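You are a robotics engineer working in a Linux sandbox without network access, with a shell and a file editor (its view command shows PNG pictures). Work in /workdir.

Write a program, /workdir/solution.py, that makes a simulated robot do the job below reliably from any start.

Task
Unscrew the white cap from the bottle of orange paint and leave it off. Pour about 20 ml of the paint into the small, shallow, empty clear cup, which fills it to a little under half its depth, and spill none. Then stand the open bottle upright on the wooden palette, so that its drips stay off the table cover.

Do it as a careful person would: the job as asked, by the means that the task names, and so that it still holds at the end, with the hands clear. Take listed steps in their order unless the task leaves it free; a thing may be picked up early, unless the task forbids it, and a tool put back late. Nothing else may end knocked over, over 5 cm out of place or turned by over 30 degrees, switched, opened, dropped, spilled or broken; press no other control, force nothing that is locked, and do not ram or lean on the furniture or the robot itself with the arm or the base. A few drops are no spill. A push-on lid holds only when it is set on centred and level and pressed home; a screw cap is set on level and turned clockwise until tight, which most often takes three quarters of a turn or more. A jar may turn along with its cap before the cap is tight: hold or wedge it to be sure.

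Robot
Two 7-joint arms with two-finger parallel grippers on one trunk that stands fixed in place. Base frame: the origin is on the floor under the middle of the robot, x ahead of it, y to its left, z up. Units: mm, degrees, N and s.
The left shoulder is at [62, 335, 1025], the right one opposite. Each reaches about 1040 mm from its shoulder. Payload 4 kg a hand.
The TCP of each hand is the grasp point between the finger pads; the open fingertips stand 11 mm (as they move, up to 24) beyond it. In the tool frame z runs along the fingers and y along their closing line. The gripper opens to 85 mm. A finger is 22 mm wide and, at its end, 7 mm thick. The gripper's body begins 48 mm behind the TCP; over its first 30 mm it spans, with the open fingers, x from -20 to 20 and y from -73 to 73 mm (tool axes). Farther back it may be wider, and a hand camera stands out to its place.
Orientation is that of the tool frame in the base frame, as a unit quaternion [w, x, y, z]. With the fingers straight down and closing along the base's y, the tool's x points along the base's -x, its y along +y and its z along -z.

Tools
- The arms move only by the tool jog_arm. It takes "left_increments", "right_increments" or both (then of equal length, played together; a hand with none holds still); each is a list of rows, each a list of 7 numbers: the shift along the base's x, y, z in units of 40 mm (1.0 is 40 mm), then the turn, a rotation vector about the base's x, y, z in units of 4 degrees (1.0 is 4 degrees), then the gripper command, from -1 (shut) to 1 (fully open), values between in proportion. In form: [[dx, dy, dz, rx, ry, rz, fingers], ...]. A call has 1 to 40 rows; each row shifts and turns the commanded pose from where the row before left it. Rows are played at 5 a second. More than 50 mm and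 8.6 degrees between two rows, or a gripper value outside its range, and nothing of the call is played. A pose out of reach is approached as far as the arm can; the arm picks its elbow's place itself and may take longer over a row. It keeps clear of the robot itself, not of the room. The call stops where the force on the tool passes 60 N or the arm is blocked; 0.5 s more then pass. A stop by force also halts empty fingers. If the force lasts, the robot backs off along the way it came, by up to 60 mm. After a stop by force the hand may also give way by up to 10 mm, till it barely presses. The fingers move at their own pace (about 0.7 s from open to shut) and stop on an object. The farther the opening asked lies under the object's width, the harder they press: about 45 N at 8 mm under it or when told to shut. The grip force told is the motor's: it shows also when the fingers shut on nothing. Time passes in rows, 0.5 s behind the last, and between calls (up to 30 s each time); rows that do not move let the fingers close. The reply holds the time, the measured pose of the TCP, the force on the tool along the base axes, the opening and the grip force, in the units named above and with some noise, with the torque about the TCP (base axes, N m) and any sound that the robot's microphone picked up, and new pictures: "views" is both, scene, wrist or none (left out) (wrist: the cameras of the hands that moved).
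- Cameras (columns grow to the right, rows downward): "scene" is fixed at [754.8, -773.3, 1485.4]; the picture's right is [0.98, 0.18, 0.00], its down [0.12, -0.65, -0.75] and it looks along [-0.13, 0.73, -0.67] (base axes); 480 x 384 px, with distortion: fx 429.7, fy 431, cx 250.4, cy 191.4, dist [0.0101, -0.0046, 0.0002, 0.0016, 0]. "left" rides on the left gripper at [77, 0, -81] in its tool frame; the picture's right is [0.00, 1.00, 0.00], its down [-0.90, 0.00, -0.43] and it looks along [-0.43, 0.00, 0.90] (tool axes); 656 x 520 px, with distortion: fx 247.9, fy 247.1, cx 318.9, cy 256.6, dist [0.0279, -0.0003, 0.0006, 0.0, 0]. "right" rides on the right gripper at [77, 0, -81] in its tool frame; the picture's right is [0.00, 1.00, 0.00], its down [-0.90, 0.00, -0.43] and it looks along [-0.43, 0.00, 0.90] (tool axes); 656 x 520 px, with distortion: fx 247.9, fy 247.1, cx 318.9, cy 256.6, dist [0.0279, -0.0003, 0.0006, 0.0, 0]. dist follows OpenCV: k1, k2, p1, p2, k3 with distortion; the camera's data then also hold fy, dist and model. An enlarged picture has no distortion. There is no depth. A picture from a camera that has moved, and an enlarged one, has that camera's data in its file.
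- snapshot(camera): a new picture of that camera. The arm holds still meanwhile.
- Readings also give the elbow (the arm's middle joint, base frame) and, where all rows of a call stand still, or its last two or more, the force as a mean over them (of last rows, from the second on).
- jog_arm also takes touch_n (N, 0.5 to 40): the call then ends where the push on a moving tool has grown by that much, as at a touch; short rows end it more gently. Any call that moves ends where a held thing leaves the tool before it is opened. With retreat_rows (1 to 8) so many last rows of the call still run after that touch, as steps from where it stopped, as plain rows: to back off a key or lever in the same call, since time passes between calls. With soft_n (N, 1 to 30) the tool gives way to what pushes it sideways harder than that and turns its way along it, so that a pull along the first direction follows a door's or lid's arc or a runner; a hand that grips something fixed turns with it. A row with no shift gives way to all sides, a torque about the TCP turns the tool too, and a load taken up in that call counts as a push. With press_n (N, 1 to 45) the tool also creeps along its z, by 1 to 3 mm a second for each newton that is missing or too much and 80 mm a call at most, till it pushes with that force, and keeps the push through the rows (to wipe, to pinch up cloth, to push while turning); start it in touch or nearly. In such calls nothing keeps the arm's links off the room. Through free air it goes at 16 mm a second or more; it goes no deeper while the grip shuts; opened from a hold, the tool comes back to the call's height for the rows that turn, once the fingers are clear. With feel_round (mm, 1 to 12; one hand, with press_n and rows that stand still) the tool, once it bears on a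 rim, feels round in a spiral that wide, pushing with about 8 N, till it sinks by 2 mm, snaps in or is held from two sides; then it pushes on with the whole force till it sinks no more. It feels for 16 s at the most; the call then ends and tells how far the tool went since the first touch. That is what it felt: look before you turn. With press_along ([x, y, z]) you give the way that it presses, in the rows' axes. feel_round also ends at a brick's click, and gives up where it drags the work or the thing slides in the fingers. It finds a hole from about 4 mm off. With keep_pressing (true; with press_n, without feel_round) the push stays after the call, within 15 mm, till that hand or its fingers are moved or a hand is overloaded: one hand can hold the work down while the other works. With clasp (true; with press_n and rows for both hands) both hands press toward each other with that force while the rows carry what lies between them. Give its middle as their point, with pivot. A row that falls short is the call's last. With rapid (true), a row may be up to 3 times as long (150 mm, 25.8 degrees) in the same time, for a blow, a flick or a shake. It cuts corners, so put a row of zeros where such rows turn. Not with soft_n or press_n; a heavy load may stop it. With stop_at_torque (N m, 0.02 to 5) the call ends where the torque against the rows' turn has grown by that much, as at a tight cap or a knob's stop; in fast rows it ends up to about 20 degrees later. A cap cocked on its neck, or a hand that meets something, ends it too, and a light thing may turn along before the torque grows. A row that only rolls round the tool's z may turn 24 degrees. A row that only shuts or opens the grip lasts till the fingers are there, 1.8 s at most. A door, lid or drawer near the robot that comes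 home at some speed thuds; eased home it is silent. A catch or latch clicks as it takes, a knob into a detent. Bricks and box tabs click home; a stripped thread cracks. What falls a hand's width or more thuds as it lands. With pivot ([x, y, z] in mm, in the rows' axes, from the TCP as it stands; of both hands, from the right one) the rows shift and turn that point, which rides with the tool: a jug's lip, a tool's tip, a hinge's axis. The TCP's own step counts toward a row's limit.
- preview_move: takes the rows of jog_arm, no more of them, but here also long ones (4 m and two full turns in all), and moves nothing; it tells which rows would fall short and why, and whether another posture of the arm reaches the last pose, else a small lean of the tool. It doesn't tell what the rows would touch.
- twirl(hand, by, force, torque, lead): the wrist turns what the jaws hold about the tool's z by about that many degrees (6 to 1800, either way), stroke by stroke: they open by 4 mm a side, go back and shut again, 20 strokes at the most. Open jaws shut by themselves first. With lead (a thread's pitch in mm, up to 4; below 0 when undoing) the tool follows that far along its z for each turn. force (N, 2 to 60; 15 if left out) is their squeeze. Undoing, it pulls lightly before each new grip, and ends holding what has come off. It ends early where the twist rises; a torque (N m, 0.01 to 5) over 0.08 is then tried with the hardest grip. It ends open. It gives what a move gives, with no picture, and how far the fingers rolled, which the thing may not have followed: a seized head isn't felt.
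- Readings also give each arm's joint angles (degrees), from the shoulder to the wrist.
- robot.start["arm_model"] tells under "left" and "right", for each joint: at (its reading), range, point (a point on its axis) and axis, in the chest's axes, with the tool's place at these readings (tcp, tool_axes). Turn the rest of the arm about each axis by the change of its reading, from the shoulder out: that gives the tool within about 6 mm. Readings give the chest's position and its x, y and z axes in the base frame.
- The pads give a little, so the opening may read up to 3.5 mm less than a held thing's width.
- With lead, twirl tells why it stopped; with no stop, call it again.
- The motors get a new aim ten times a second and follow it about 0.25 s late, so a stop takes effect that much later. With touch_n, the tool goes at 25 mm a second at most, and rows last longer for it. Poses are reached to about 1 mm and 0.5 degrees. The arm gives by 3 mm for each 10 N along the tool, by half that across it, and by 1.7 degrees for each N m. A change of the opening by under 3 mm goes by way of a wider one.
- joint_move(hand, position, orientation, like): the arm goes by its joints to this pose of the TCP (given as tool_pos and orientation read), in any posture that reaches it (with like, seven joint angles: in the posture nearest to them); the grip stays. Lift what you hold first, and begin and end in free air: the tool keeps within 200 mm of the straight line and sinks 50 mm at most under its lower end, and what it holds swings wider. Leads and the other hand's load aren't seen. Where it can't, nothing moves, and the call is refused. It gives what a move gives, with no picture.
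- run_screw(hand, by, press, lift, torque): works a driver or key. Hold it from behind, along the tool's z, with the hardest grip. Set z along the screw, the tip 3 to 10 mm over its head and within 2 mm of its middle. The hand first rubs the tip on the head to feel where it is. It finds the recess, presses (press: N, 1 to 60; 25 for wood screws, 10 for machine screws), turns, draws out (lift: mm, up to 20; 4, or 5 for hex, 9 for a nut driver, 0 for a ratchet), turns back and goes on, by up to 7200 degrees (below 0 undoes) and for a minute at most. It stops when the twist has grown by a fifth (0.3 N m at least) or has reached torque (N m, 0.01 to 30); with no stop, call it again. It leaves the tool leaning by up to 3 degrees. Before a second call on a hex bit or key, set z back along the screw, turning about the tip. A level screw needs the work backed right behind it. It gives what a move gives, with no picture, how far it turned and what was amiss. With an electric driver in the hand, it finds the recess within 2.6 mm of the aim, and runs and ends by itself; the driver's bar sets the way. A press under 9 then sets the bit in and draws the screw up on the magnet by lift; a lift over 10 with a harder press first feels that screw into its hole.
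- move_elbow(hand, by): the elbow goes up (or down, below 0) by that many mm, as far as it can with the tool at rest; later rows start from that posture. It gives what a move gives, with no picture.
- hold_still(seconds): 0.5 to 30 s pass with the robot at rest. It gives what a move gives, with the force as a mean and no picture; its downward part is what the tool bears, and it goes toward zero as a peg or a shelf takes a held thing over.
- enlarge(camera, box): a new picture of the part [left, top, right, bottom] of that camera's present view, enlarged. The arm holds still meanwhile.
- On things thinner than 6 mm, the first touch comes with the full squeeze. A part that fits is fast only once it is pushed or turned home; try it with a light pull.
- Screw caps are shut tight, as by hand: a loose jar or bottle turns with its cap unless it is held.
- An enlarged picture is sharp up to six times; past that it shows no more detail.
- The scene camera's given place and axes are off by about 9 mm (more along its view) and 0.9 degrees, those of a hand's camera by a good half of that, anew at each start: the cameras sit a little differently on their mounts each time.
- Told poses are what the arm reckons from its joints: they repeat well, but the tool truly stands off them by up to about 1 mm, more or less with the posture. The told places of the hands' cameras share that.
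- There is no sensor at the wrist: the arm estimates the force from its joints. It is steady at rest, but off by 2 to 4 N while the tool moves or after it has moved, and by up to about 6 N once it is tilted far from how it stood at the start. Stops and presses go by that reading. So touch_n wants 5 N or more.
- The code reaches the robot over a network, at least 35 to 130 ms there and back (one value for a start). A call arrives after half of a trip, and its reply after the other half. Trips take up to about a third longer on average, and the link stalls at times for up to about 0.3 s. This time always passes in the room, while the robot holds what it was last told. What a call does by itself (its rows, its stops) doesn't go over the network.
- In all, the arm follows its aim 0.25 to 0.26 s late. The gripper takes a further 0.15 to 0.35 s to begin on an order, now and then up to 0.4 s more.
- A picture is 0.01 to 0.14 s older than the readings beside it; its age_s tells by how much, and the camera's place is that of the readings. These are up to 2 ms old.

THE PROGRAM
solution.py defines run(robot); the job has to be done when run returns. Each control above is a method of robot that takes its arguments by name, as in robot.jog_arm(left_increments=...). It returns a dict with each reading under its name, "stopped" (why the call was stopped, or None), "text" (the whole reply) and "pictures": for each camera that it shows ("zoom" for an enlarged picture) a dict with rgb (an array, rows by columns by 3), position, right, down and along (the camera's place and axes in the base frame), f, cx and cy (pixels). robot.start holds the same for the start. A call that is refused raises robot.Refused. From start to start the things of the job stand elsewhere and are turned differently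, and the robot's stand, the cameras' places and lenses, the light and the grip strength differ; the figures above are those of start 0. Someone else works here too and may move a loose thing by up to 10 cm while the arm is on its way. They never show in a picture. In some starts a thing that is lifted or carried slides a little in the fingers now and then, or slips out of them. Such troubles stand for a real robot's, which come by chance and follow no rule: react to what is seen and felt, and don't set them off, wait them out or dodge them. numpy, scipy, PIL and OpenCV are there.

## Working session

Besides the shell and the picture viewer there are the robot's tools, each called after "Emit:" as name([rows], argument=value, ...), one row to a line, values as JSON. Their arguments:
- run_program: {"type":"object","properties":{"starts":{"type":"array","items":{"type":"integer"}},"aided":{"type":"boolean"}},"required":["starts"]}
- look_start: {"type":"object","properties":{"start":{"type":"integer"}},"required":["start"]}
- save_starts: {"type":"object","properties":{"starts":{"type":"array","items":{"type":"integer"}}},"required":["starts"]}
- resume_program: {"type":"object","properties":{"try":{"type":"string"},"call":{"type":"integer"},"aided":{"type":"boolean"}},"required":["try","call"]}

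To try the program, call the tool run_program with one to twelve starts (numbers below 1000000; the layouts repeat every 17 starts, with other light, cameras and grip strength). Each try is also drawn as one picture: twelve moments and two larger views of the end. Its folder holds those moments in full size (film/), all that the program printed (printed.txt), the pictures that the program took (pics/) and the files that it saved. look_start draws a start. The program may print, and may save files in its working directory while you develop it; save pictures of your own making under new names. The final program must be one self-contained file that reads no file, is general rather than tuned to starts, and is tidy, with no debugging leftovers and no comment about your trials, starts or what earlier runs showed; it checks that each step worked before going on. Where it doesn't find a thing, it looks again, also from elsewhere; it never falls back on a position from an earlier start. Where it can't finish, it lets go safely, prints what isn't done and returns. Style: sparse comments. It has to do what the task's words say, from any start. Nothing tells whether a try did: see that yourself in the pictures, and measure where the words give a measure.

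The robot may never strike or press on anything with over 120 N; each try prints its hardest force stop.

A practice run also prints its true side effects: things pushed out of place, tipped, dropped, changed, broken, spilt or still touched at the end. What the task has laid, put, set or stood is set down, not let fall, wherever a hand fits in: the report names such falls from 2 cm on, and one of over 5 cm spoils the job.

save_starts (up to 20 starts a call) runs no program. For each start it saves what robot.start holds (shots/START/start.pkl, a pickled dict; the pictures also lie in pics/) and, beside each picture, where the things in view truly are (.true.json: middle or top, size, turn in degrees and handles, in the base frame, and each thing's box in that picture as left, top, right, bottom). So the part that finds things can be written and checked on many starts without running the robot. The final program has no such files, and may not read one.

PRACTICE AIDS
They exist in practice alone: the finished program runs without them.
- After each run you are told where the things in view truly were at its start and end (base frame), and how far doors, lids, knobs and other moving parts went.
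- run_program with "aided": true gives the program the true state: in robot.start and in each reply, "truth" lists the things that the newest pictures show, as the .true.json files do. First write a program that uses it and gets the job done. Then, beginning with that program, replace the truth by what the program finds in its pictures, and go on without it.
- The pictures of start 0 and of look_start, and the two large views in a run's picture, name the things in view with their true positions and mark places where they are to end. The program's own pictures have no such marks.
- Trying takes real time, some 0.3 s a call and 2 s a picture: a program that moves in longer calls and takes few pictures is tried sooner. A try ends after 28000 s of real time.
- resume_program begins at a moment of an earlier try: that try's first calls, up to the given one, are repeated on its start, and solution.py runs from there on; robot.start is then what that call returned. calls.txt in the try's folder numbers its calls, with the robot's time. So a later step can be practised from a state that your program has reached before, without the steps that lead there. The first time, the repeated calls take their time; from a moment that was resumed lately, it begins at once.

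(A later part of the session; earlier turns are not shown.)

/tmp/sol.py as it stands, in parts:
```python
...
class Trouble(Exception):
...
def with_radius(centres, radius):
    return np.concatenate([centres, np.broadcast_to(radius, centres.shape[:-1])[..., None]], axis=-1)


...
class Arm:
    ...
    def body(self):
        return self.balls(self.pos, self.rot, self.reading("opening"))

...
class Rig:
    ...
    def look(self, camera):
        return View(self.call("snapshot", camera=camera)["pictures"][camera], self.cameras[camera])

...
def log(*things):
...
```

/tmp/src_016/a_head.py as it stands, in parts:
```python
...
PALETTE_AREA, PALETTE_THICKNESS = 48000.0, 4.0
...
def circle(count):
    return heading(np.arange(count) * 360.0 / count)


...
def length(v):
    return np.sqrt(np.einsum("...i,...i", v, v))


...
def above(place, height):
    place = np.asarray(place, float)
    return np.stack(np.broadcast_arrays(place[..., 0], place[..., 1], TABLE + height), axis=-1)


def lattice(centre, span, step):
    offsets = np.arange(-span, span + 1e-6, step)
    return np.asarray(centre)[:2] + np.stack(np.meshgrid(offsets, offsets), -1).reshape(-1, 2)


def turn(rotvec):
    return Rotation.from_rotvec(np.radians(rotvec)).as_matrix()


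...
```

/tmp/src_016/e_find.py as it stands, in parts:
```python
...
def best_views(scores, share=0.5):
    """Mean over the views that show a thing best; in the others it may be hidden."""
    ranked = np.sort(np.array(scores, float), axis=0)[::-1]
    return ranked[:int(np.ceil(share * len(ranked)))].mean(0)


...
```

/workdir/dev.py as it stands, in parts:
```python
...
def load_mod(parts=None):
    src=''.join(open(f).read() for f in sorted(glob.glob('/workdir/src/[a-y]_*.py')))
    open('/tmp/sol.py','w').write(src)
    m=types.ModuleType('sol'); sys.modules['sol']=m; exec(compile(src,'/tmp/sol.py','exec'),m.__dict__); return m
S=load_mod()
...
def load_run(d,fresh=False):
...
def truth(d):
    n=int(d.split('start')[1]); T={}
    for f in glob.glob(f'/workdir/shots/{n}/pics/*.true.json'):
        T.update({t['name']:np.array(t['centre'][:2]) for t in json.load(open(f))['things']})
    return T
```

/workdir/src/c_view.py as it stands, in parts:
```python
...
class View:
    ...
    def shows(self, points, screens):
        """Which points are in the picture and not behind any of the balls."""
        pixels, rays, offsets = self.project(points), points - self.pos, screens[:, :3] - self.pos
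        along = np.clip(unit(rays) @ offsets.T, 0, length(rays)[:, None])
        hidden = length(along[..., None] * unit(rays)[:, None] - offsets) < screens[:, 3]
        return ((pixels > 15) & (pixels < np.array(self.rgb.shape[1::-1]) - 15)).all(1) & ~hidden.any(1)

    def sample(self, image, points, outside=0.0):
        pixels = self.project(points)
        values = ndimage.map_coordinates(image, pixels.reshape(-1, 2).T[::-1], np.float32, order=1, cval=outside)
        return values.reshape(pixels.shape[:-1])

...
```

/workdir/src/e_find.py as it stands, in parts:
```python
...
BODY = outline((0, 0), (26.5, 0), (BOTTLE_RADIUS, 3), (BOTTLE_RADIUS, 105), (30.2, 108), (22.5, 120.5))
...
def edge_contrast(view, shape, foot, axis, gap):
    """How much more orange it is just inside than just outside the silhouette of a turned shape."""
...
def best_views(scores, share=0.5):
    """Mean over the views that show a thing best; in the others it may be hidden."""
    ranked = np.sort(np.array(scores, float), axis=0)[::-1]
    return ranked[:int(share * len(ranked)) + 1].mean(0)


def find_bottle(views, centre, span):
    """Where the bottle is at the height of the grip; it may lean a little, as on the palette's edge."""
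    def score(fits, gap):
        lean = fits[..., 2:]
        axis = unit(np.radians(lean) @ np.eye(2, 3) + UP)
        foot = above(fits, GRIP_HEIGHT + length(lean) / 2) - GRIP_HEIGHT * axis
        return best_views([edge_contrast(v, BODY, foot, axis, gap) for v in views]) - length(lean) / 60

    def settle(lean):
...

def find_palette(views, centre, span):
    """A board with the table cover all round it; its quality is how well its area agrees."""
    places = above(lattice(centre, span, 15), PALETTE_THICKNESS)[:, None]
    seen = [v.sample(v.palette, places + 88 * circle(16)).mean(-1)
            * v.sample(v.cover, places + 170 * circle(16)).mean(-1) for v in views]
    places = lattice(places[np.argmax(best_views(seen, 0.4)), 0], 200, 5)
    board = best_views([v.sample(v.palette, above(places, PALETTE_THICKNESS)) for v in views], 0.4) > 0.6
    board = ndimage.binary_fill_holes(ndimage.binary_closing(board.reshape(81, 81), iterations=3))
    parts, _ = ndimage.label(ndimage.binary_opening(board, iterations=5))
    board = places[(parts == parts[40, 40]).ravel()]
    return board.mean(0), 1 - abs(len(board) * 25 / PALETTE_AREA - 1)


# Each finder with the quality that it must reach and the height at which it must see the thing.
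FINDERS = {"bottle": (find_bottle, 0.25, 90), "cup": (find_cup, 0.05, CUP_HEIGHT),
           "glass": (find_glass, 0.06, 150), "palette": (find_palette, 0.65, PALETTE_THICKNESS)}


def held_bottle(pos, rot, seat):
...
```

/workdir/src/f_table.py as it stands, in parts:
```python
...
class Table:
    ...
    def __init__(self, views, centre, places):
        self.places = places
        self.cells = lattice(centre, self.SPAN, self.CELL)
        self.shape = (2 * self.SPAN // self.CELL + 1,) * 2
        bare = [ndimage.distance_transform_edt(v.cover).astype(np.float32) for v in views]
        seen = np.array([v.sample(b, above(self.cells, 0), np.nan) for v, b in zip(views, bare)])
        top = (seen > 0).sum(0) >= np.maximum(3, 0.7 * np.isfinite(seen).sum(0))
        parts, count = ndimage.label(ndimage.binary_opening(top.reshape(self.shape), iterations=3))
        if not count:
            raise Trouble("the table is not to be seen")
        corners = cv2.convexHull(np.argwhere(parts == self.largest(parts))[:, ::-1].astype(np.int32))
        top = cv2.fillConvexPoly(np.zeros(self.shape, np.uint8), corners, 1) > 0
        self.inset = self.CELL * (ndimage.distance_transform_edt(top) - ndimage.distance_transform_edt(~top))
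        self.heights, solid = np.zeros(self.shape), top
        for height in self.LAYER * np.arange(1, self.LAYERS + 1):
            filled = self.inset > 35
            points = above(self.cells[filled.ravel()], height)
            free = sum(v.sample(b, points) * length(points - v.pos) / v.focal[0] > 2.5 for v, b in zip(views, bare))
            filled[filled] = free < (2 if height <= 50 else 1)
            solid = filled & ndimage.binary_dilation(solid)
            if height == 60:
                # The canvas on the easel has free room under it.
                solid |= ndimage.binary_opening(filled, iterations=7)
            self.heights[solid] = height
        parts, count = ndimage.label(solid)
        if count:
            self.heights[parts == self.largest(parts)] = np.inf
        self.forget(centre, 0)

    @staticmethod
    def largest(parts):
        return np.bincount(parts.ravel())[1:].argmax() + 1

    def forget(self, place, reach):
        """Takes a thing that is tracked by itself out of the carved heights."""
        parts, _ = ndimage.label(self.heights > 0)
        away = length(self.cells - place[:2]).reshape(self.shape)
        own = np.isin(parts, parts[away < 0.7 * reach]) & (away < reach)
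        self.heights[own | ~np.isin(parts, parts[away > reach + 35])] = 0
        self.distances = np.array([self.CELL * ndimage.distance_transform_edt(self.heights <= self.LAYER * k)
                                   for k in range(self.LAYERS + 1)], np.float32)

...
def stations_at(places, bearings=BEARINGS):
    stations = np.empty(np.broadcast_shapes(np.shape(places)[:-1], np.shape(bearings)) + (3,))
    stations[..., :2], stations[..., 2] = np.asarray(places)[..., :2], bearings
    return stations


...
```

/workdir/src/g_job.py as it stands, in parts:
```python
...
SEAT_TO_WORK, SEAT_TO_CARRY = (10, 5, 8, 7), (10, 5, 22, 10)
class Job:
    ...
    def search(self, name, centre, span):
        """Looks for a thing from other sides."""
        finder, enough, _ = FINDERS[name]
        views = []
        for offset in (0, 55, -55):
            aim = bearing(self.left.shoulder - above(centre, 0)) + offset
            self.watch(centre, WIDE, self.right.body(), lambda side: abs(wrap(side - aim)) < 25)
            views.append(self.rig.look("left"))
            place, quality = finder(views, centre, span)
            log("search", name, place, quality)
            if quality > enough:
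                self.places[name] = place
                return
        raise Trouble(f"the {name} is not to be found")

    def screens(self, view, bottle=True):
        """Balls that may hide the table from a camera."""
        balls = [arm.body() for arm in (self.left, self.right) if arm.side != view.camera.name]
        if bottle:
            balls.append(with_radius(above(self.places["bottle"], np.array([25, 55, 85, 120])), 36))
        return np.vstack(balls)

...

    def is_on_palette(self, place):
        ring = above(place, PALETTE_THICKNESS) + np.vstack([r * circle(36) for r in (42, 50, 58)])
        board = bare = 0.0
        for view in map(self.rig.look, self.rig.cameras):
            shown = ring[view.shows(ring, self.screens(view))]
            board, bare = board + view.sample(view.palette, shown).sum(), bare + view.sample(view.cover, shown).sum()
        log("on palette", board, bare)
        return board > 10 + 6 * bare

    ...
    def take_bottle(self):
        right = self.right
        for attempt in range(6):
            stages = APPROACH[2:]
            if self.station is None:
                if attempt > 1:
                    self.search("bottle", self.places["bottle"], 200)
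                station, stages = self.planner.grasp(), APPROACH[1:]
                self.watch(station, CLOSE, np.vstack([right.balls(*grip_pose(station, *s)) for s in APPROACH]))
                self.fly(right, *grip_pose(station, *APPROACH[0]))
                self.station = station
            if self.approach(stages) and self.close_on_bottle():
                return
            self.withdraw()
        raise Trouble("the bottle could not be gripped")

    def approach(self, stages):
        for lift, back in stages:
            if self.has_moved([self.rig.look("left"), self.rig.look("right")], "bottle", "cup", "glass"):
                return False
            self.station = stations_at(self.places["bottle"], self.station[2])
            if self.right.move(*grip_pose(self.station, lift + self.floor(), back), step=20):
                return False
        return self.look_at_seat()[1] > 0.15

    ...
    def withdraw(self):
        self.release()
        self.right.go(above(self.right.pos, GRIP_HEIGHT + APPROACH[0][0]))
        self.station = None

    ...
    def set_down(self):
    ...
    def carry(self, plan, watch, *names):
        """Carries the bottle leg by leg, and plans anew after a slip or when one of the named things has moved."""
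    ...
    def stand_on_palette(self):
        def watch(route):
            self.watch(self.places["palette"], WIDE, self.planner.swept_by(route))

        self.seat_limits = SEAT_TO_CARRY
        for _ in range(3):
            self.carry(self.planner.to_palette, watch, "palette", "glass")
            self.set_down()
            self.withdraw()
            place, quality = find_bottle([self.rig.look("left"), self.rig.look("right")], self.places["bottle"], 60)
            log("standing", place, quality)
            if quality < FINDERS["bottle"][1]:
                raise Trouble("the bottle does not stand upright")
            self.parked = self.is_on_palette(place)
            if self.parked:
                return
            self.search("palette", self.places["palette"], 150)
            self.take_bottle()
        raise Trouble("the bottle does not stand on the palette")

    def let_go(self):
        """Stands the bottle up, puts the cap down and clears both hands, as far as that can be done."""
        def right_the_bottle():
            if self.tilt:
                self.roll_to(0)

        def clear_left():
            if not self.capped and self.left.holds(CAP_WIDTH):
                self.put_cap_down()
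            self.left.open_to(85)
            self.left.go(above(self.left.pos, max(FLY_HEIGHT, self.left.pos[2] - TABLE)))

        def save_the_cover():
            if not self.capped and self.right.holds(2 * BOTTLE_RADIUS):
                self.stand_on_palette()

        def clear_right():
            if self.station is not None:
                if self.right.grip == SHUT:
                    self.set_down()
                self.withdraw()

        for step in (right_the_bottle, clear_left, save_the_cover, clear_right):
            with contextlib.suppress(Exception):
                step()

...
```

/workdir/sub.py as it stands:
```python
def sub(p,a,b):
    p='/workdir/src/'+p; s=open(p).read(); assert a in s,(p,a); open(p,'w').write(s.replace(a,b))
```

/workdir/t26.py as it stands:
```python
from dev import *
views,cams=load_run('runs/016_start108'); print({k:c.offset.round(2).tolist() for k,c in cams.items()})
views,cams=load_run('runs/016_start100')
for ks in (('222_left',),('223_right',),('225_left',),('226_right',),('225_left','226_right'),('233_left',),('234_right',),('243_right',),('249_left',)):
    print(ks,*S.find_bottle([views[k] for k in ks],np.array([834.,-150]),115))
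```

```bash
cd /workdir && cat > /tmp/e1.py <<'E'
import sys; sys.path.insert(0,'/workdir')
from sub import sub
e='e_find.py'; g='g_job.py'
sub(e,'return ranked[:int(share * len(ranked)) + 1].mean(0)','return ranked[:int(np.ceil(share * len(ranked)))].mean(0)')
sub(e,'''        return best_views([edge_contrast(v, BODY, foot, axis, gap) for v in views]) - length(lean) / 60
''','''        contrasts = [edge_contrast(v, BODY, foot, axis, gap) for v in views]
        return 0.6 * best_views(contrasts) + 0.4 * best_views(contrasts, 0.7) - length(lean) / 60
''')
s=open('/workdir/src/'+e).read()
a=s.index('def find_palette'); b=s.index('# Each finder')
s=s[:a]+'''def find_palette(views, centre, span):
    """A board with the table cover all round it; its quality is how well its area agrees."""
    def seen(kind, points):
        return best_views([v.sample(getattr(v, kind), points) for v in views], 0.3)

    places = above(lattice(centre, span, 15), PALETTE_THICKNESS)[:, None]
    likely = seen("palette", places + 88 * circle(16)).mean(-1) * seen("cover", places + 170 * circle(16)).mean(-1)
    places = lattice(places[np.argmax(likely), 0], 200, 5)
    board = seen("palette", above(places, PALETTE_THICKNESS)).reshape(81, 81) > 0.6
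    board = ndimage.binary_fill_holes(ndimage.binary_closing(board, iterations=3))
    parts, _ = ndimage.label(ndimage.binary_opening(board, iterations=5))
    if not parts[25:56, 25:56].any():
        return centre[:2], 0.0
    board = places[(parts == largest(parts[25:56, 25:56])).ravel()]
    return board.mean(0), 1 - abs(len(board) * 25 / PALETTE_AREA - 1)


'''+s[b:]
open('/workdir/src/'+e,'w').write(s)
sub('f_table.py','''    @staticmethod
    def largest(parts):
        return np.bincount(parts.ravel())[1:].argmax() + 1

''','')
sub('f_table.py','self.largest(','largest(')
sub('a_head.py','''def turn(rotvec):''','''def largest(parts):
    return np.bincount(parts.ravel())[1:].argmax() + 1


def turn(rotvec):''')
E
python3 /tmp/e1.py; cat > t27.py <<'E'
from dev import *
for d in sorted(glob.glob('runs/01[4568]_*')):
    T=truth(d)
    if 'paint palette' not in T: continue
    views,cams=load_run(d); P=T['paint palette']
    V=list(views.items()); sv=[v for k,v in V[:9]]
    p,q=S.find_palette(sv,P+[0,100],450); out=f"{d[5:]} survey {p-P} {q:.2f}"
    sc=[i for i,(k,v) in enumerate(V) if 'scene' in k and i>9]
    for i in sc:
        vs=[v for k,v in V[i:i+3]]
        p,q=S.find_palette(vs,P+[50,70],150); out+=f" | 3cam {p-P} {q:.2f}"
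    L=[v for k,v in V[sc[0]-22:sc[0]] if 'left' in k][::2] if sc else []
    for v in L:
        p,q=S.find_palette([v],P+[50,-70],115); out+=f" {S.length(p-P):.0f}/{q:.2f}"
    print(out,flush=True)
E
python3 t27.py
```

```text
014_start0 survey [-3.7  2.5] 1.00 | 3cam [-2.1  1.5] 1.00 | 3cam [-2.6  2.1] 0.99 16/0.82 74/0.12 47/0.51
014_start10 survey [ 1.  -1.1] 1.00 | 3cam [ 0.2 -3.7] 0.98 | 3cam [ 0.  -3.1] 0.99 3/0.98 3/0.98 3/0.98 3/0.98 100/0.19 44/0.50
014_start16 survey [-1.3 -1.6] 1.00 | 3cam [ 2.2 -3.9] 1.00 | 3cam [ 1.9 -4.4] 1.00 6/1.00 33/0.77 71/0.26
014_start7 survey [-0.8 -2.1] 1.00 | 3cam [4.  2.6] 0.93 | 3cam [ 0.5 -2.3] 0.99 111/0.12 84/0.30 73/0.36
014_start9 survey [ 1.  -1.6] 0.99 | 3cam [ 1.3 -2.6] 1.00 | 3cam [ 0.5 -2.6] 0.98 1/0.97 16/0.85 61/0.34
015_start1 survey [ 1.2 -1.9] 0.99 | 3cam [ 2.3 -2.4] 1.00 | 3cam [ 2.2 -2.7] 1.00 11/0.94 57/0.55 114/0.11
015_start11 survey [1.5 5.6] 0.99 | 3cam [2.7 5.2] 0.98 | 3cam [1.5 5.1] 1.00 97/0.20 85/0.26 78/0.35
015_start12 survey [-1.6 -1.7] 1.00 | 3cam [ 0.8 -1.5] 0.96 | 3cam [-0.4 -2.8] 0.98 64/0.45 77/0.31 101/0.17
015_start13 survey [ 2.2 -3.2] 0.98 | 3cam [ 3.3 -3.6] 1.00 | 3cam [ 3.  -3.9] 0.99 4/0.99 4/0.99 58/0.50 36/0.52
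015_start14 survey [-1.9  4.5] 0.98 | 3cam [-0.9  3.7] 0.98 | 3cam [-1.   3.4] 0.98 97/0.18 108/0.16 24/0.75
015_start15 survey [-1.7 -4.9] 0.98 | 3cam [ 1.  -5.3] 0.99 | 3cam [ 0.4 -4.7] 0.98 31/0.77 67/0.45 117/0.08
015_start27 survey [-0.3 -1.4] 0.99 | 3cam [1.7 2.5] 0.94 | 3cam [1.7 1.7] 0.95 4/0.99 4/0.99 3/0.98 5/0.97 92/0.24
015_start3 survey [-3.3  5. ] 0.98 | 3cam [-1.8  3.6] 0.96 | 3cam [-1.8  3.7] 0.95 8/0.98 8/0.98 54/0.36 55/0.50
015_start36 survey [ 1.2 -3.9] 0.99 | 3cam [ 1.9 -4.2] 0.99 | 3cam [ 0.9 -4.3] 0.99 4/0.98 4/0.99 59/0.45 34/0.54
015_start6 survey [-2.6 -1.4] 1.00 | 3cam [-1.1 -2.1] 0.99 | 3cam [-0.7 -2.5] 0.99 1/0.94 39/0.63 116/0.11
015_start8 survey [-0.   5.3] 0.99 | 3cam [1.  2.7] 0.98 | 3cam [0.7 3.2] 0.98 10/0.87 71/0.21 47/0.55
016_start100 survey [-0.9 -0.8] 0.99
016_start101 survey [ 1.9 -1.4] 0.98 | 3cam [ 2.1 -1.8] 0.99 | 3cam [ 1.7 -2.2] 0.99 2/1.00 14/0.92 52/0.56 70/0.26 35/0.57
016_start102 survey [-0.3  2.8] 0.98 | 3cam [0.4 1.5] 1.00 | 3cam [-0.1  1.7] 0.99 25/0.75 72/0.32 125/0.04 49/0.49
016_start103 survey [-1.9 -2. ] 0.99 | 3cam [-0.  -3.5] 1.00 | 3cam [-0.1 -3.7] 1.00 23/0.77 47/0.56 98/0.08 117/0.10 42/0.49
016_start105 survey [-3.2  0.6] 0.98 | 3cam [-0.   1.4] 1.00 | 3cam [-0.6  1.3] 0.99 1/1.00 1/1.00 1/0.98 48/0.56 73/0.25 44/0.55
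016_start107 survey [ 2.1 -3.4] 0.99 | 3cam [ 0.3 -1.2] 0.98 | 3cam [ 1.9 -3.8] 0.99 38/0.69 41/0.64 36/0.56 43/0.49
016_start108 survey [ 1.4 -3.4] 0.99 | 3cam [ 3.2 -2.1] 0.98 | 3cam [ 3.7 -5.4] 0.98 5/0.99 10/0.96 63/0.51 78/0.19 30/0.59
016_start109 survey [-1.8 -2.3] 0.99 | 3cam [-2.  -6.3] 0.97 | 3cam [-2.4 -4.8] 1.00 31/0.70 111/0.12 107/0.14 46/0.46
016_start110 survey [-2.4  2.9] 0.98 | 3cam [ 7.6 14.1] 0.85 | 3cam [-1.5  4.2] 0.99 9/0.89 51/0.52 86/0.00 47/0.54
016_start111 survey [ 2.4 -2.2] 0.98 | 3cam [ 1.9 -2.3] 1.00 | 3cam [ 2.3 -3.7] 0.98 3/0.99 3/0.99 33/0.74 60/0.42 46/0.47
018_start100 survey [-0.9 -0.8] 0.99 | 3cam [-0.1 -2.2] 1.00 22/0.82 52/0.56 108/0.07 78/0.14 18/0.68
018_start102 survey [-0.1  2.5] 0.98 | 3cam [ 1.1 -5.7] 0.94 70/0.30 101/0.14 86/0.13
018_start103 survey [-1.5 -2.5] 0.98 | 3cam [-0.  -3.8] 1.00 4/0.95 33/0.70 100/0.13 83/0.08 28/0.62
018_start105 survey [-3.2  0.6] 0.98 | 3cam [-1.2  1. ] 0.99 1/1.00 1/0.99 26/0.77 83/0.25 46/0.42 25/0.71
018_start107 survey [ 1.7 -3.9] 0.99 | 3cam [ 1.6 -3.8] 0.99 38/0.68 43/0.60 35/0.53 21/0.67
018_start108 survey [ 0.9 -3.4] 0.99 | 3cam [ 2.7 -4. ] 0.98 9/0.95 27/0.79 100/0.19 119/0.08 47/0.50
018_start109 survey [-1.9 -2.2] 1.00 | 3cam [-8.6 -6. ] 0.94 50/0.49 85/0.21 86/0.00 26/0.55
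018_start111 survey [ 2.5 -1.9] 0.98 | 3cam [ 1.8 -1.9] 0.98 3/0.99 4/1.00 38/0.69 60/0.42 45/0.48
```

```bash
cd /workdir && cat > /tmp/e1.py <<'E'
import sys; sys.path.insert(0,'/workdir')
from sub import sub
e='e_find.py'; g='g_job.py'
s=open('/workdir/src/'+g).read()
a=s.index('    def screens('); b=s.index('    def is_on_palette')
s=s[:a]+'''    def screens(self, view):
        """Balls that may hide the table from a camera."""
        arms = [arm.body() for arm in (self.left, self.right) if arm.side != view.camera.name]
        return np.vstack([*arms, with_radius(above(self.places["bottle"], np.array([25, 55, 85, 120])), 36)])

    def has_moved(self, views, *names):
        """Finds things anew in the pictures that show their places, and tells whether any has moved."""
        moved = False
        for name in set(names) & set(self.places):
            finder, enough, height = FINDERS[name]
            marks = above(self.places[name], height) + 22 * circle(8)
            clear = [v for v in views if name == "palette" or v.shows(marks, self.screens(v)).all()]
            if not clear:
                continue
            place, quality = finder(clear, self.places[name], 115)
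            log("  relook", name, "".join(v.camera.name[0] for v in clear), place, quality, length(place - self.places[name]))
            # A palette that is partly hidden seems to have shifted.
            slack = 10 + (170 * (1 - quality) if name == "palette" else 0)
            if quality > enough and length(place - self.places[name]) > slack:
                self.places[name], moved = place, True
                log("MOVED", name)
        return moved

'''+s[b:]
open('/workdir/src/'+g,'w').write(s)
sub(g,'''        for lift, back in stages:
            if self.has_moved([self.rig.look("left"), self.rig.look("right")], "bottle", "cup", "glass"):
                return False
            self.station = stations_at(self.places["bottle"], self.station[2])
''','''        """Brings the open hand round the bottle, as long as each look shows it about where it was."""
        for lift, back in stages:
            views = [self.rig.look("left"), self.rig.look("right")]
            place, quality = find_bottle(views, self.places["bottle"], 115)
            log("  relook", "bottle", place, quality, length(place - self.places["bottle"]))
            if quality < FINDERS["bottle"][1]:
                return False
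            shift, self.places["bottle"] = length(place - self.places["bottle"]), place
            if self.has_moved(views, "cup", "glass") or shift > 18:
                return False
            self.station = stations_at(place, self.station[2])
''')
sub(g,'''                if attempt > 1:
''','''                if attempt:
''')
sub(g,'''        finder, enough, _ = FINDERS[name]
        views = []
''','''        finder, enough, _ = FINDERS[name]
        views = [self.rig.look("scene"), self.rig.look("right")] if name == "palette" else []
''')
s=open('/workdir/src/'+g).read()
a=s.index('        self.seat_limits = SEAT_TO_CARRY'); b=s.index('    def let_go')
s=s[:a]+'''        self.seat_limits = SEAT_TO_CARRY
        for _ in range(4):
            self.carry(self.planner.to_palette, watch, "palette", "glass")
            if self.is_on_palette(self.station):
                self.set_down()
                self.withdraw()
                self.parked = self.is_on_palette(self.find_standing())
                if self.parked:
                    return
                self.take_bottle()
            self.search("palette", self.places["palette"], 150)
        raise Trouble("the bottle does not stand on the palette")

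    def find_standing(self):
        place, quality = find_bottle([self.rig.look("left"), self.rig.look("right")], self.places["bottle"], 60)
        log("standing", place, quality)
        if quality < FINDERS["bottle"][1]:
            raise Trouble("the bottle does not stand upright")
        return place

'''+s[b:]
open('/workdir/src/'+g,'w').write(s)
E
python3 /tmp/e1.py; cat > t28.py <<'E'
from dev import *
import re
for d in sorted(glob.glob('runs/01[568]_*')):
    T=truth(d)
    if 'paint bottle' not in T: continue
    views,cams=load_run(d); P=T['paint bottle']
    V=list(views.items()); sv=[v for k,v in V[:9]]
    p,q=S.find_bottle(sv,P+[0,100],450); out=f"{d[5:]} survey {p-P} {q:.2f}"
    for i in (9,11,13):
        if 'left' in V[i][0] and 'right' in V[i+1][0]:
            p,q=S.find_bottle([V[i][1],V[i+1][1]],P+[50,70],115); out+=f" | {p-P} {q:.2f}"
    # nothing there
    p,q=S.find_bottle([V[9][1],V[10][1]],P+[0,-260],115); out+=f" || none {q:.2f}"
    p,q=S.find_bottle([V[11][1],V[12][1]],P+[180,180],115); out+=f" {q:.2f}"
    print(out,flush=True)
E
python3 t28.py; python3 t26.py
```

```text
015_start1 survey [0.5 0.5] 0.59 | [1.1 0.5] 0.64 | [1.9 0.5] 0.84 | [1.5 0.8] 0.79 || none 0.03 0.19
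015_start11 survey [-0.3  0.5] 0.46 | [-0.1  0.2] 0.56 | [ 0.1 -0.2] 0.60 | [-0.4  0.1] 0.56 || none 0.15 0.11
015_start12 survey [0.4 0.3] 0.55 | [0.3 1. ] 0.60 | [0.5 0.5] 0.64 | [0.6 0.4] 0.64 || none 0.02 0.15
015_start13 survey [ 1.7 -0.2] 0.50 | [ 1.9 -0.5] 0.60 | [ 1.8 -0. ] 0.71 | [ 2.1 -0.5] 0.65 || none 0.02 0.19
015_start14 survey [0.9 0.5] 0.58 | [0.1 0.8] 0.65 | [0.5 0.5] 0.72 | [1.3 0. ] 0.67 || none 0.02 0.19
015_start15 survey [ 0.7 -1.4] 0.53 | [-0.6 -0.2] 0.51 | [-1.8  0.6] 0.60 | [-0.5  0.1] 0.58 || none 0.02 0.16
015_start27 survey [1.1 0.3] 0.50 | [1.9 0.4] 0.59 | [1.4 0.6] 0.74 | [1.5 0.5] 0.73 || none 0.13 0.20
015_start3 survey [0.3 1.9] 0.49 | [0.3 4. ] 0.49 | [0.2 3.8] 0.67 | [-0.   3.8] 0.63 || none 0.02 0.17
015_start36 survey [1.8 0.3] 0.47 | [1.4 0.4] 0.55 | [1.1 1.3] 0.73 | [1.2 1.2] 0.70 || none 0.02 0.17
015_start6 survey [-1.2  0.2] 0.54 | [-0.4 -0.5] 0.55 | [ 0.1 -0.5] 0.76 | [ 0.6 -0.8] 0.71 || none 0.02 0.05
015_start8 survey [0.2 1.4] 0.51 | [1.7 0. ] 0.57 | [2.2 0.5] 0.72 | [ 2.4 -0. ] 0.65 || none 0.02 0.21
016_start100 survey [-1.   0.4] 0.54 | [0.2 0.6] 0.61 | [0.2 0.7] 0.65 | [0.1 0.6] 0.59 || none 0.01 0.14
016_start101 survey [0.5 0.5] 0.46 | [1.9 0.4] 0.50 | [2.1 0.4] 0.73 | [1.6 0.9] 0.69 || none 0.02 0.15
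016_start102 survey [ 0.1 -1.1] 0.48 | [ 0.2 -1.7] 0.51 | [ 1.2 -0.6] 0.64 | [ 0.2 -0.9] 0.62 || none 0.05 0.20
016_start103 survey [-1.5  0.1] 0.52 | [-1.1 -0.1] 0.56 | [-0.7  0.4] 0.73 | [-0.7  0.4] 0.71 || none 0.03 0.15
016_start105 survey [ 0.5 -2.7] 0.52 | [ 1.4 -2.1] 0.60 | [ 1.3 -2.3] 0.81 | [ 1.6 -2.6] 0.76 || none 0.03 0.05
016_start107 survey [ 0.9 -0.2] 0.57 | [ 1.6 -1.2] 0.62 | [ 1.2 -0.8] 0.82 | [ 1.3 -0.3] 0.78 || none 0.04 0.18
016_start108 survey [ 0.1 -0. ] 0.48 | [2.5 0.2] 0.51 | [2.6 1.8] 0.72 | [2.3 0.6] 0.49 || none 0.05 0.20
016_start109 survey [-0.4  0.1] 0.48 | [0.9 2. ] 0.50 | [0.9 1.2] 0.70 | [0.9 1. ] 0.69 || none 0.02 0.19
016_start110 survey [-0.1 -1.7] 0.50 | [-1.5  0. ] 0.53 | [-0.5 -1.2] 0.68 | [-0.8 -1.2] 0.63 || none 0.05 0.12
016_start111 survey [2.2 1.5] 0.46 | [2.2 0.3] 0.43 | [2.5 0.2] 0.66 | [2.3 0.3] 0.60 || none 0.04 0.07
018_start100 survey [-1.2  0.4] 0.53 | [0.5 0.8] 0.61 | [0.4 0.9] 0.65 | [0.4 0.8] 0.64 || none 0.01 0.15
018_start102 survey [ 0.6 -1. ] 0.48 | [ 0.9 -2.1] 0.47 | [ 0.5 -1.7] 0.53 | [ 1.2 -0.5] 0.67 || none 0.05 0.08
018_start103 survey [-1.6 -0.2] 0.52 | [-0.7 -0.3] 0.57 | [-0.6 -0.3] 0.56 | [-0.2 -0.4] 0.76 || none 0.02 0.04
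018_start105 survey [ 0.5 -2.7] 0.52 | [ 1.1 -3.9] 0.34 | [ 1.3 -3.8] 0.34 || none 0.02 0.03
018_start107 survey [ 0.3 -0.4] 0.56 | [ 1.3 -0.9] 0.63 | [ 1.4 -0.8] 0.62 | [ 0.8 -0.2] 0.83 || none 0.03 0.04
018_start108 survey [-0.3 -0.2] 0.48 | [1.8 2.3] 0.49 | [1.  2.9] 0.66 | [0.7 2.4] 0.63 || none 0.02 0.19
018_start109 survey [-0.4 -0.1] 0.47 | [0.3 1.5] 0.60 | [0.5 1.7] 0.49 | [0.6 0.8] 0.69 || none 0.02 0.07
018_start111 survey [1.6 1.7] 0.46 | [2.4 0.1] 0.43 | [ 2.8 -0. ] 0.66 | [ 2.6 -0. ] 0.60 || none 0.06 0.07
{'scene': [3.14, -7.33, 4.53, -0.35, 0.03, -0.31], 'left': [4.77, 0.88, 7.8, 0.09, -0.22, -0.11], 'right': [-0.04, -2.52, -19.54, -0.4, -0.08, 0.18]}
('222_left',) [ 836.  -144.9] 0.5531691715648163
('223_right',) [ 835.2 -141.4] 0.5293170743883817
('225_left',) [ 835.2 -143.8] 0.5071472095889644
('226_right',) [ 859.7 -135.5] 0.4250650802255502
('225_left', '226_right') [ 834.1 -142.3] 0.4972036879616131
('233_left',) [ 837.7 -149.4] 0.4780341217050776
('234_right',) [ 842.4 -141.8] 0.5530431126912639
('243_right',) [ 846.4 -140.4] 0.447837095523793
('249_left',) [ 837.7 -147. ] 0.458219217955612
```

```bash
cd /workdir && ls && cat build.sh && wc -l src/*.py && cat src/a_head.py src/b_arm.py src/c_view.py
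```

```text
__pycache__
build.sh
dev.py
ev.py
lib.py
m.png
m1.png
m2.png
mont.py
ov.py
pics
runs
shots
solution.py
src
start0
sub.py
t1.py
t10.py
t11.py
t12.py
t13.py
t14.py
t15.py
t16.py
t17.py
t18.py
t19.py
t2.py
t20.py
t21.py
t22.py
t23.py
t24.py
t25.py
t26.py
t27.py
t28.py
t3.py
t3b.py
t4.py
t5.py
t6.py
t7.py
t8.py
t9.py
cd /workdir && cat src/[a-y]_*.py > solution.py && python3 -m pyflakes solution.py 2>/dev/null; python3 -c "import ast;ast.parse(open('/workdir/solution.py').read())" && wc -l solution.py
  112 src/a_head.py
  194 src/b_arm.py
  111 src/c_view.py
   49 src/d_calib.py
  165 src/e_find.py
  294 src/f_table.py
  433 src/g_job.py
   18 src/x_inject.py
   31 src/y_log.py
   29 src/z_survey_dev.py
 1436 total
"""Unscrew the paint bottle, pour 20 ml into the portion cup and stand the bottle on the palette.

The right hand holds the bottle from the side and carries it just above the table. The left hand
takes the cap off and keeps watch with its camera. Units: mm, degrees, ml.
"""
import contextlib
import itertools
from functools import cached_property, partial

import cv2
import numpy as np
from scipy import ndimage, optimize, sparse, spatial
from scipy.sparse import csgraph
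from scipy.spatial.transform import Rotation

TABLE = 760.0
BOTTLE_RADIUS, BOTTLE_HEIGHT = 30.8, 138.0
NECK_RADIUS, CAP_WIDTH, CAP_FOOT = 19.0, 49.0, 123.0
CUP_RIM, CUP_HEIGHT = 29.5, 27.5
CUP_FLOOR, CUP_FLOOR_RADIUS, CUP_FLARE = 1.2, 21.0, 0.243
PALETTE_AREA, PALETTE_THICKNESS = 48000.0, 4.0
WANTED = 20.0

GRIP_HEIGHT, GRIP_AHEAD, GRIP_PITCH = 74.0, 4.0, 6.0
CAP_GRIP_HEIGHT = 146.0
CARRY_HEIGHT, FLY_HEIGHT = 16.0, 240.0
STAND_OFF = 82.0

UP = np.array([0.0, 0.0, 1.0])
OPEN, SHUT = 1.0, -1.0
CAMERA_MOUNT = np.array([77.0, 0.0, -81.0])


class Trouble(Exception):
    pass


# ---------------------------------------------------------------- geometry

def heading(az):
    a = np.radians(az)
    return np.stack([np.cos(a), np.sin(a), np.zeros_like(a)], axis=-1)


def slant(az, rise):
    rise = np.radians(rise)[..., None]
    return heading(az) * np.cos(rise) + UP * np.sin(rise)


def circle(count):
    return heading(np.arange(count) * 360.0 / count)


def bearing(v):
    return np.degrees(np.arctan2(v[..., 1], v[..., 0]))


def wrap(angle):
    return (angle + 180.0) % 360.0 - 180.0


def length(v):
    return np.sqrt(np.einsum("...i,...i", v, v))


def unit(v):
    return v / length(v)[..., None]


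def ramp(value, low, high):
    return np.clip((value - low) / (high - low), 0, 1)


def least(*values):
    return np.min(np.broadcast_arrays(*values), axis=0)


def above(place, height):
    place = np.asarray(place, float)
    return np.stack(np.broadcast_arrays(place[..., 0], place[..., 1], TABLE + height), axis=-1)


def lattice(centre, span, step):
    offsets = np.arange(-span, span + 1e-6, step)
    return np.asarray(centre)[:2] + np.stack(np.meshgrid(offsets, offsets), -1).reshape(-1, 2)


def largest(parts):
    return np.bincount(parts.ravel())[1:].argmax() + 1


def turn(rotvec):
    return Rotation.from_rotvec(np.radians(rotvec)).as_matrix()


def turn_between(start, end):
    return np.degrees(Rotation.from_matrix(end @ start.T).as_rotvec())


def tool_frame(az, pitch):
    """Fingers pointing along az and down by pitch, closing level, with the camera on top."""
    y, z = np.broadcast_arrays(heading(az - 90.0), slant(az, -pitch))
    return np.stack([np.cross(y, z), y, z], axis=-1)


def climb(score, start, steps):
    """The best point near start, and its score."""
    start = np.asarray(start, float)
    simplex = np.vstack([start, start + np.diag(steps)])
    fit = optimize.minimize(lambda x: -score(x), start, method="Nelder-Mead",
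                            options={"initial_simplex": simplex, "xatol": 0.1, "fatol": 1e-3})
    return fit.x, -fit.fun


# ---------------------------------------------------------------- arms

def hand_balls(pos, rot, opening):
    """Balls (x, y, z, radius) that together enclose a hand and its wrist."""
    half = opening / 2
    pairs = [(0, half + 5, 8, 12), (0, half + 6, -12, 12), (0, half + 17, -35, 18), (0, 52, -62, 18),
             (0, 52, -85, 18), (55, 25, -155, 26)]
    balls = np.array(pairs + [(x, -y, z, r) for x, y, z, r in pairs] + [
        (0, 0, -75, 28), (-35, 0, -103, 20), (80, 0, -100, 20), (0, 0, -125, 40), (0, 0, -170, 47),
        (0, 0, -215, 47), (0, 0, -260, 47), (0, 0, -310, 56)], float)
    return with_radius(pos[..., None, :] + balls[:, :3] @ np.swapaxes(rot, -1, -2), balls[:, 3])


def with_radius(centres, radius):
    return np.concatenate([centres, np.broadcast_to(radius, centres.shape[:-1])[..., None]], axis=-1)


def balls_along(start, end, count, radius):
    share = np.linspace(0, 1, count)[:, None]
    return with_radius(start[..., None, :] * (1 - share) + end[..., None, :] * share, radius)


def gap_between(balls, others):
    gaps = [(length(balls[..., :3] - other[:3]) - balls[..., 3]).min(-1) - other[3] for other in others.reshape(-1, 4)]
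    return np.min(gaps, axis=0)


class Arm:
    """One arm: its readings, its kinematics and its moves."""

    def __init__(self, rig, side):
        self.rig, self.side, self.grip = rig, side, OPEN
        start = rig.robot.start
        model = start["arm_model"][side]
        chest, axes = np.array(start["chest position"]), np.array(start["chest axes"])
        self.zero, self.limits = np.array(model["at"]), np.array(model["range"])
        self.points = chest + np.array(model["point"]) @ axes
        self.axes = unit(np.array(model["axis"]) @ axes)
        self.zero_pose = chest + np.array(model["tcp"]) @ axes, (np.array(model["tool_axes"]) @ axes).T
        self.shoulder = self.points[1]
        self.upper = length(self.points[3] - self.points[1])
        self.fore = length(self.points[5] - self.points[3])
        self.hand = length(self.zero_pose[0] - self.points[5])

    def reading(self, name):
        return np.array(self.rig.last[f"{self.side}_{name}"], float)

    @property
    def pos(self):
        return self.reading("tool_pos")

    @property
    def rot(self):
        return Rotation.from_quat(np.roll(self.reading("orientation"), -1)).as_matrix()

    def holds(self, width):
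        return self.reading("grasp_force") > 3 and -5.5 < self.reading("opening") - width < 3

    def forward(self, joints):
        pos, rot = self.zero_pose
        steps = turn(self.axes * (joints - self.zero)[:, None])
        for point, step in zip(self.points[::-1], steps[::-1]):
            pos, rot = point + step @ (pos - point), step @ rot
        return pos, rot

    def posture(self, pos, rot):
        """Joint angles for a pose, with the elbow up and the wrist's rolls near their middle."""
        def error(joints):
            p, r = self.forward(joints)
            return np.r_[p - pos, 3 * turn_between(r, rot), joints[2]]
        swing = wrap(bearing(pos - self.hand * rot[:, 2] - self.shoulder)) * self.axes[0, 2]
        fits = [optimize.least_squares(error, [swing, 45, 0, 100, 0, bend, 0], bounds=self.limits.T)
                for bend in (-60, 60)]
        return min(fits, key=lambda f: f.cost + np.abs(f.x[[4, 6]]).sum() / 100).x

    def wrist_and_elbow(self, pos, rot):
        wrist = pos - self.hand * rot[..., 2]
        arm = wrist - self.shoulder
        span = length(arm)[..., None]
        along = (span ** 2 + self.upper ** 2 - self.fore ** 2) / (2 * span)
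        rise = np.sqrt(np.maximum(self.upper ** 2 - along ** 2, 0))
        arm = arm / span
        return wrist, self.shoulder + along * arm + rise * unit(UP - arm[..., 2:] * arm)

    def balls(self, pos, rot, opening=85):
        wrist, elbow = self.wrist_and_elbow(pos, rot)
        return np.concatenate([hand_balls(pos, rot, opening), balls_along(wrist, elbow, 5, 60),
                               balls_along(elbow, self.shoulder, 5, 60)], -2)

    def body(self):
        return self.balls(self.pos, self.rot, self.reading("opening"))

    def slack(self, pos, rot):
        """Roughly how many mm a pose lies inside the arm's comfortable reach (below 0: outside)."""
        wrist, elbow = self.wrist_and_elbow(pos, rot)
        arm = wrist - self.shoulder
        bend = np.degrees(np.arccos(np.clip((unit(wrist - elbow) * rot[..., 2]).sum(-1), -1, 1)))
        return least(self.upper + self.fore - 8 - length(arm), length(arm) - 275,
                     length(arm[..., :2]) - 190, 4 * (112 - bend))

    def within_reach(self, pos, rot):
        """The nearest position toward or away from the shoulder that has some slack."""
        line = pos + np.outer(sorted(range(-300, 301, 10), key=abs), unit((pos - self.hand * rot[:, 2] - self.shoulder) * [1, 1, 0]))
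        return line[np.argmax(self.slack(line, rot) > 10)]

    def play(self, rows, **options):
        for i in range(0, len(rows), 40):
            chunk = np.array(rows[i:i + 40], float).tolist()
            stopped = self.rig.call("jog_arm", **{f"{self.side}_increments": chunk}, **options)["stopped"]
            if stopped:
                return stopped
        return None

    def follow(self, poses, step=30.0, sweep=7.0, **options):
        """Moves through (position, rotation) poses and returns why it was stopped, if it was."""
        pos, rot, rows = self.pos, self.rot, []
        for goal, facing in poses:
            shift, swing = goal - pos, turn_between(rot, facing)
            count = int(np.ceil(max(length(shift) / step, length(swing) / sweep, 1)))
            rows += [[*shift / count / 40, *swing / count / 4, self.grip]] * count
            pos, rot = goal, facing
        return self.play(rows + [[0] * 6 + [self.grip]], **options)

    def move(self, pos, rot=None, **options):
        return self.follow([(pos, self.rot if rot is None else rot)], **options)

    def is_at(self, pos, rot):
        return length(self.pos - pos) < 4 and length(turn_between(self.rot, rot)) < 2.5

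    def go(self, pos, rot=None, **options):
        """A move that has to arrive."""
        rot = self.rot if rot is None else rot
        for _ in range(2):
            stopped = self.move(pos, rot, **options)
            if self.is_at(pos, rot):
                return
            if stopped:
                break
        log("go failed", self, pos, self.rig.last["text"][:600])
        raise Trouble(f"the {self.side} hand did not get where it should: {stopped or 'out of reach'}")

    def swing(self, pos, rot):
        """Goes to a pose in free air by the joints, into a posture with room to work in."""
        try:
            self.rig.call("joint_move", hand=self.side, position=pos.tolist(), like=self.posture(pos, rot).tolist(),
                          orientation=np.roll(Rotation.from_matrix(rot).as_quat(), 1).tolist())
        except self.rig.robot.Refused:
            self.move(pos, rot)

    def roll_toward(self, rot, last_joint=0.0, period=360):
        """Rolls the hand toward a rotation, the way round that brings the last joint nearest an angle."""
        here, now = self.rot, self.reading("joint angles")[6]
        z, y = here[:, 2], here[:, 1]
        roll = np.degrees(np.arctan2(np.cross(y, rot[:, 1]) @ z, y @ rot[:, 1])) + period * np.arange(-2, 3)
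        joint = now + roll * np.sign(self.axes[6] @ self.zero_pose[1][:, 2])
        roll = roll[np.argmin(abs(joint - last_joint) + 1000 * (abs(joint) > 168))]
        if abs(roll) > 60 or period < 360:
            count = int(abs(roll) // 18) + 1
            self.play([[0, 0, 0, *z * roll / count / 4, self.grip]] * count + [[0] * 6 + [self.grip]])

    def raise_elbow(self):
        sag = self.wrist_and_elbow(self.pos, self.rot)[1][2] - self.reading("elbow")[2]
        if sag > 70:
            self.rig.call("move_elbow", hand=self.side, by=float(sag - 10))

    def open_to(self, width):
        self.grip = width / 42.5 - 1
        self.play([[0] * 6 + [self.grip]] * 2)


class Rig:
    """The robot with its latest readings, its arms and its cameras."""

    def __init__(self, robot):
        self.robot, self.last = robot, robot.start
        self.left, self.right = Arm(self, "left"), Arm(self, "right")
        self.cameras = {name: Camera(name) for name in ("scene", "left", "right")}

    def call(self, name, **arguments):
        reply = getattr(self.robot, name)(**arguments)
        if "left_tool_pos" in reply:
            self.last = reply
        return reply

    def wait(self, seconds):
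        self.call("hold_still", seconds=seconds)

    def look(self, camera):
        return View(self.call("snapshot", camera=camera)["pictures"][camera], self.cameras[camera])

    def zoom(self, camera, box):
        return View(self.call("enlarge", camera=camera, box=box)["pictures"]["zoom"], self.cameras[camera])


# ---------------------------------------------------------------- pictures

def finger_outline():
    """Points on the edges of the open fingertips as a hand camera sees them, and the way out at each."""
    edges = (((-11, 42.5, -22), (-11, 42.5, 6), (0, -1, 0)), ((-8, 42.5, 10), (8, 42.5, 10), (0, -1, 0)),
             ((11, 44, 10), (11, 48, 10), (0, 0, 1)))
    finger = np.concatenate([np.linspace([start, out], [end, out], 8) for start, end, out in edges])
    return np.swapaxes(np.concatenate([finger, finger * [1, -1, 1]]), 0, 1)


class Camera:
    """What has been measured of a camera: how it sits on its mount, how sure that is, and its white."""

    def __init__(self, name):
        self.name, self.white = name, np.ones(3)
        self.offset, self.doubt = np.zeros(6), np.array([6, 6, 10, 0.6, 0.6, 0.6])

    def locate(self, views, pos, rot):
        """Finds a hand camera's place from the fingers, which stay dark while all else changes between pictures."""
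        view = views[-1]
        light = cv2.GaussianBlur(np.max([v.rgb.mean(-1) for v in views], 0), (0, 0), 0.8)
        light /= np.median(light)
        points, outward = finger_outline() @ rot.T

        def score(shifts, gap):
            edge = pos + points - (shifts @ view.told_rot.T)[..., None, :]
            return (view.sample(light, edge + gap * outward) - view.sample(light, edge - gap * outward)).mean(-1)

        shifts = np.array(list(itertools.product(range(-14, 15, 2), range(-14, 15, 2), range(-33, 34, 3))), float)
        shift, _ = climb(partial(score, gap=1.2), shifts[np.argmax(score(shifts, 2))], [1, 1, 2])
        shift, quality = climb(partial(score, gap=0.6), shift, [0.5, 0.5, 1])
        log("fingers", shift, quality)
        if quality > 0.15:
            self.offset[:3], self.doubt = shift, np.array([1, 1, 0.4, 0.4, 0.4, 0.4])

    def balance(self, views):
        pixels = np.concatenate([v.rgb[::4, ::4].reshape(-1, 3) for v in views if v.camera is self]).astype(float)
        top = pixels.max(1)
        pale = (top - pixels.min(1) < 0.25 * top) & (top > 0.55 * np.percentile(top, 90))
        self.white = np.median(pixels[pale], 0)


class View:
    """An undistorted picture with the pose of its camera."""

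    def __init__(self, picture, camera):
        self.camera = camera
        self.told_pos = np.array(picture["position"], float)
        self.told_rot = np.column_stack([picture["right"], picture["down"], picture["along"]])
        self.focal = np.array([picture["f"], picture.get("fy", picture["f"])])
        self.centre = np.array([picture["cx"], picture["cy"]])
        self.rgb = np.ascontiguousarray(picture["rgb"], np.uint8)
        if "dist" in picture:
            lens = np.array([[self.focal[0], 0, self.centre[0]], [0, self.focal[1], self.centre[1]], [0, 0, 1]])
            self.rgb = cv2.undistort(self.rgb, lens, np.array(picture["dist"], float))
        self.settle()

    def settle(self):
        self.pos = self.told_pos + self.told_rot @ self.camera.offset[:3]
        self.rot = self.told_rot @ turn(self.camera.offset[3:])

    def project(self, points):
        local = (points - self.pos) @ self.rot
        depth = local[..., 2:]
        return np.where(depth > 5, self.centre + self.focal * local[..., :2] / np.maximum(depth, 5), -1e4)

    def rays(self, pixels):
        flat = (np.asarray(pixels, float) - self.centre) / self.focal
        return np.concatenate([flat, np.ones(flat.shape[:-1] + (1,))], axis=-1) @ self.rot.T

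    def on_level(self, pixels, height):
        rays = self.rays(pixels)
        return self.pos + rays * ((TABLE + height - self.pos[2]) / np.minimum(rays[..., 2:], -1e-3))

    def shows(self, points, screens):
        """Which points are in the picture and not behind any of the balls."""
        pixels, rays, offsets = self.project(points), points - self.pos, screens[:, :3] - self.pos
        along = np.clip(unit(rays) @ offsets.T, 0, length(rays)[:, None])
        hidden = length(along[..., None] * unit(rays)[:, None] - offsets) < screens[:, 3]
        return ((pixels > 15) & (pixels < np.array(self.rgb.shape[1::-1]) - 15)).all(1) & ~hidden.any(1)

    def sample(self, image, points, outside=0.0):
        pixels = self.project(points)
        values = ndimage.map_coordinates(image, pixels.reshape(-1, 2).T[::-1], np.float32, order=1, cval=outside)
        return values.reshape(pixels.shape[:-1])

    @cached_property
    def tints(self):
        """Logs of red over green, of green over blue and of brightness, all zero on the table cover."""
        logs = np.log((self.rgb + 4.0) / (self.camera.white + 4.0)).astype(np.float32)
        red, green, blue = cv2.split(cv2.GaussianBlur(logs, (0, 0), 0.8))
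        return red - green, green - blue, (red + green + blue) / 3

    @cached_property
    def orange(self):
        red, yellow, light = self.tints
        return ramp(red, 0.15, 0.6) * ramp(yellow, 0.0, 0.15) * ramp(light, -1.7, -1.3)

    @cached_property
    def palette(self):
        red, yellow, light = self.tints
        wood = (abs(red - 0.19) < 0.11) & (abs(yellow - 0.37) < 0.16)
        smear = (red > -0.7) & (yellow > -0.15) & (yellow > 0.25 + red) & (red < 0.1) & (yellow < 0.5)
        return ((wood | smear) & (light > -0.8) & (light < 0.1)).astype(np.float32)

    @cached_property
    def cover(self):
        red, yellow, light = self.tints
        return ((np.hypot(red, yellow) < 0.075) & (light > -0.4)).astype(np.float32)
```

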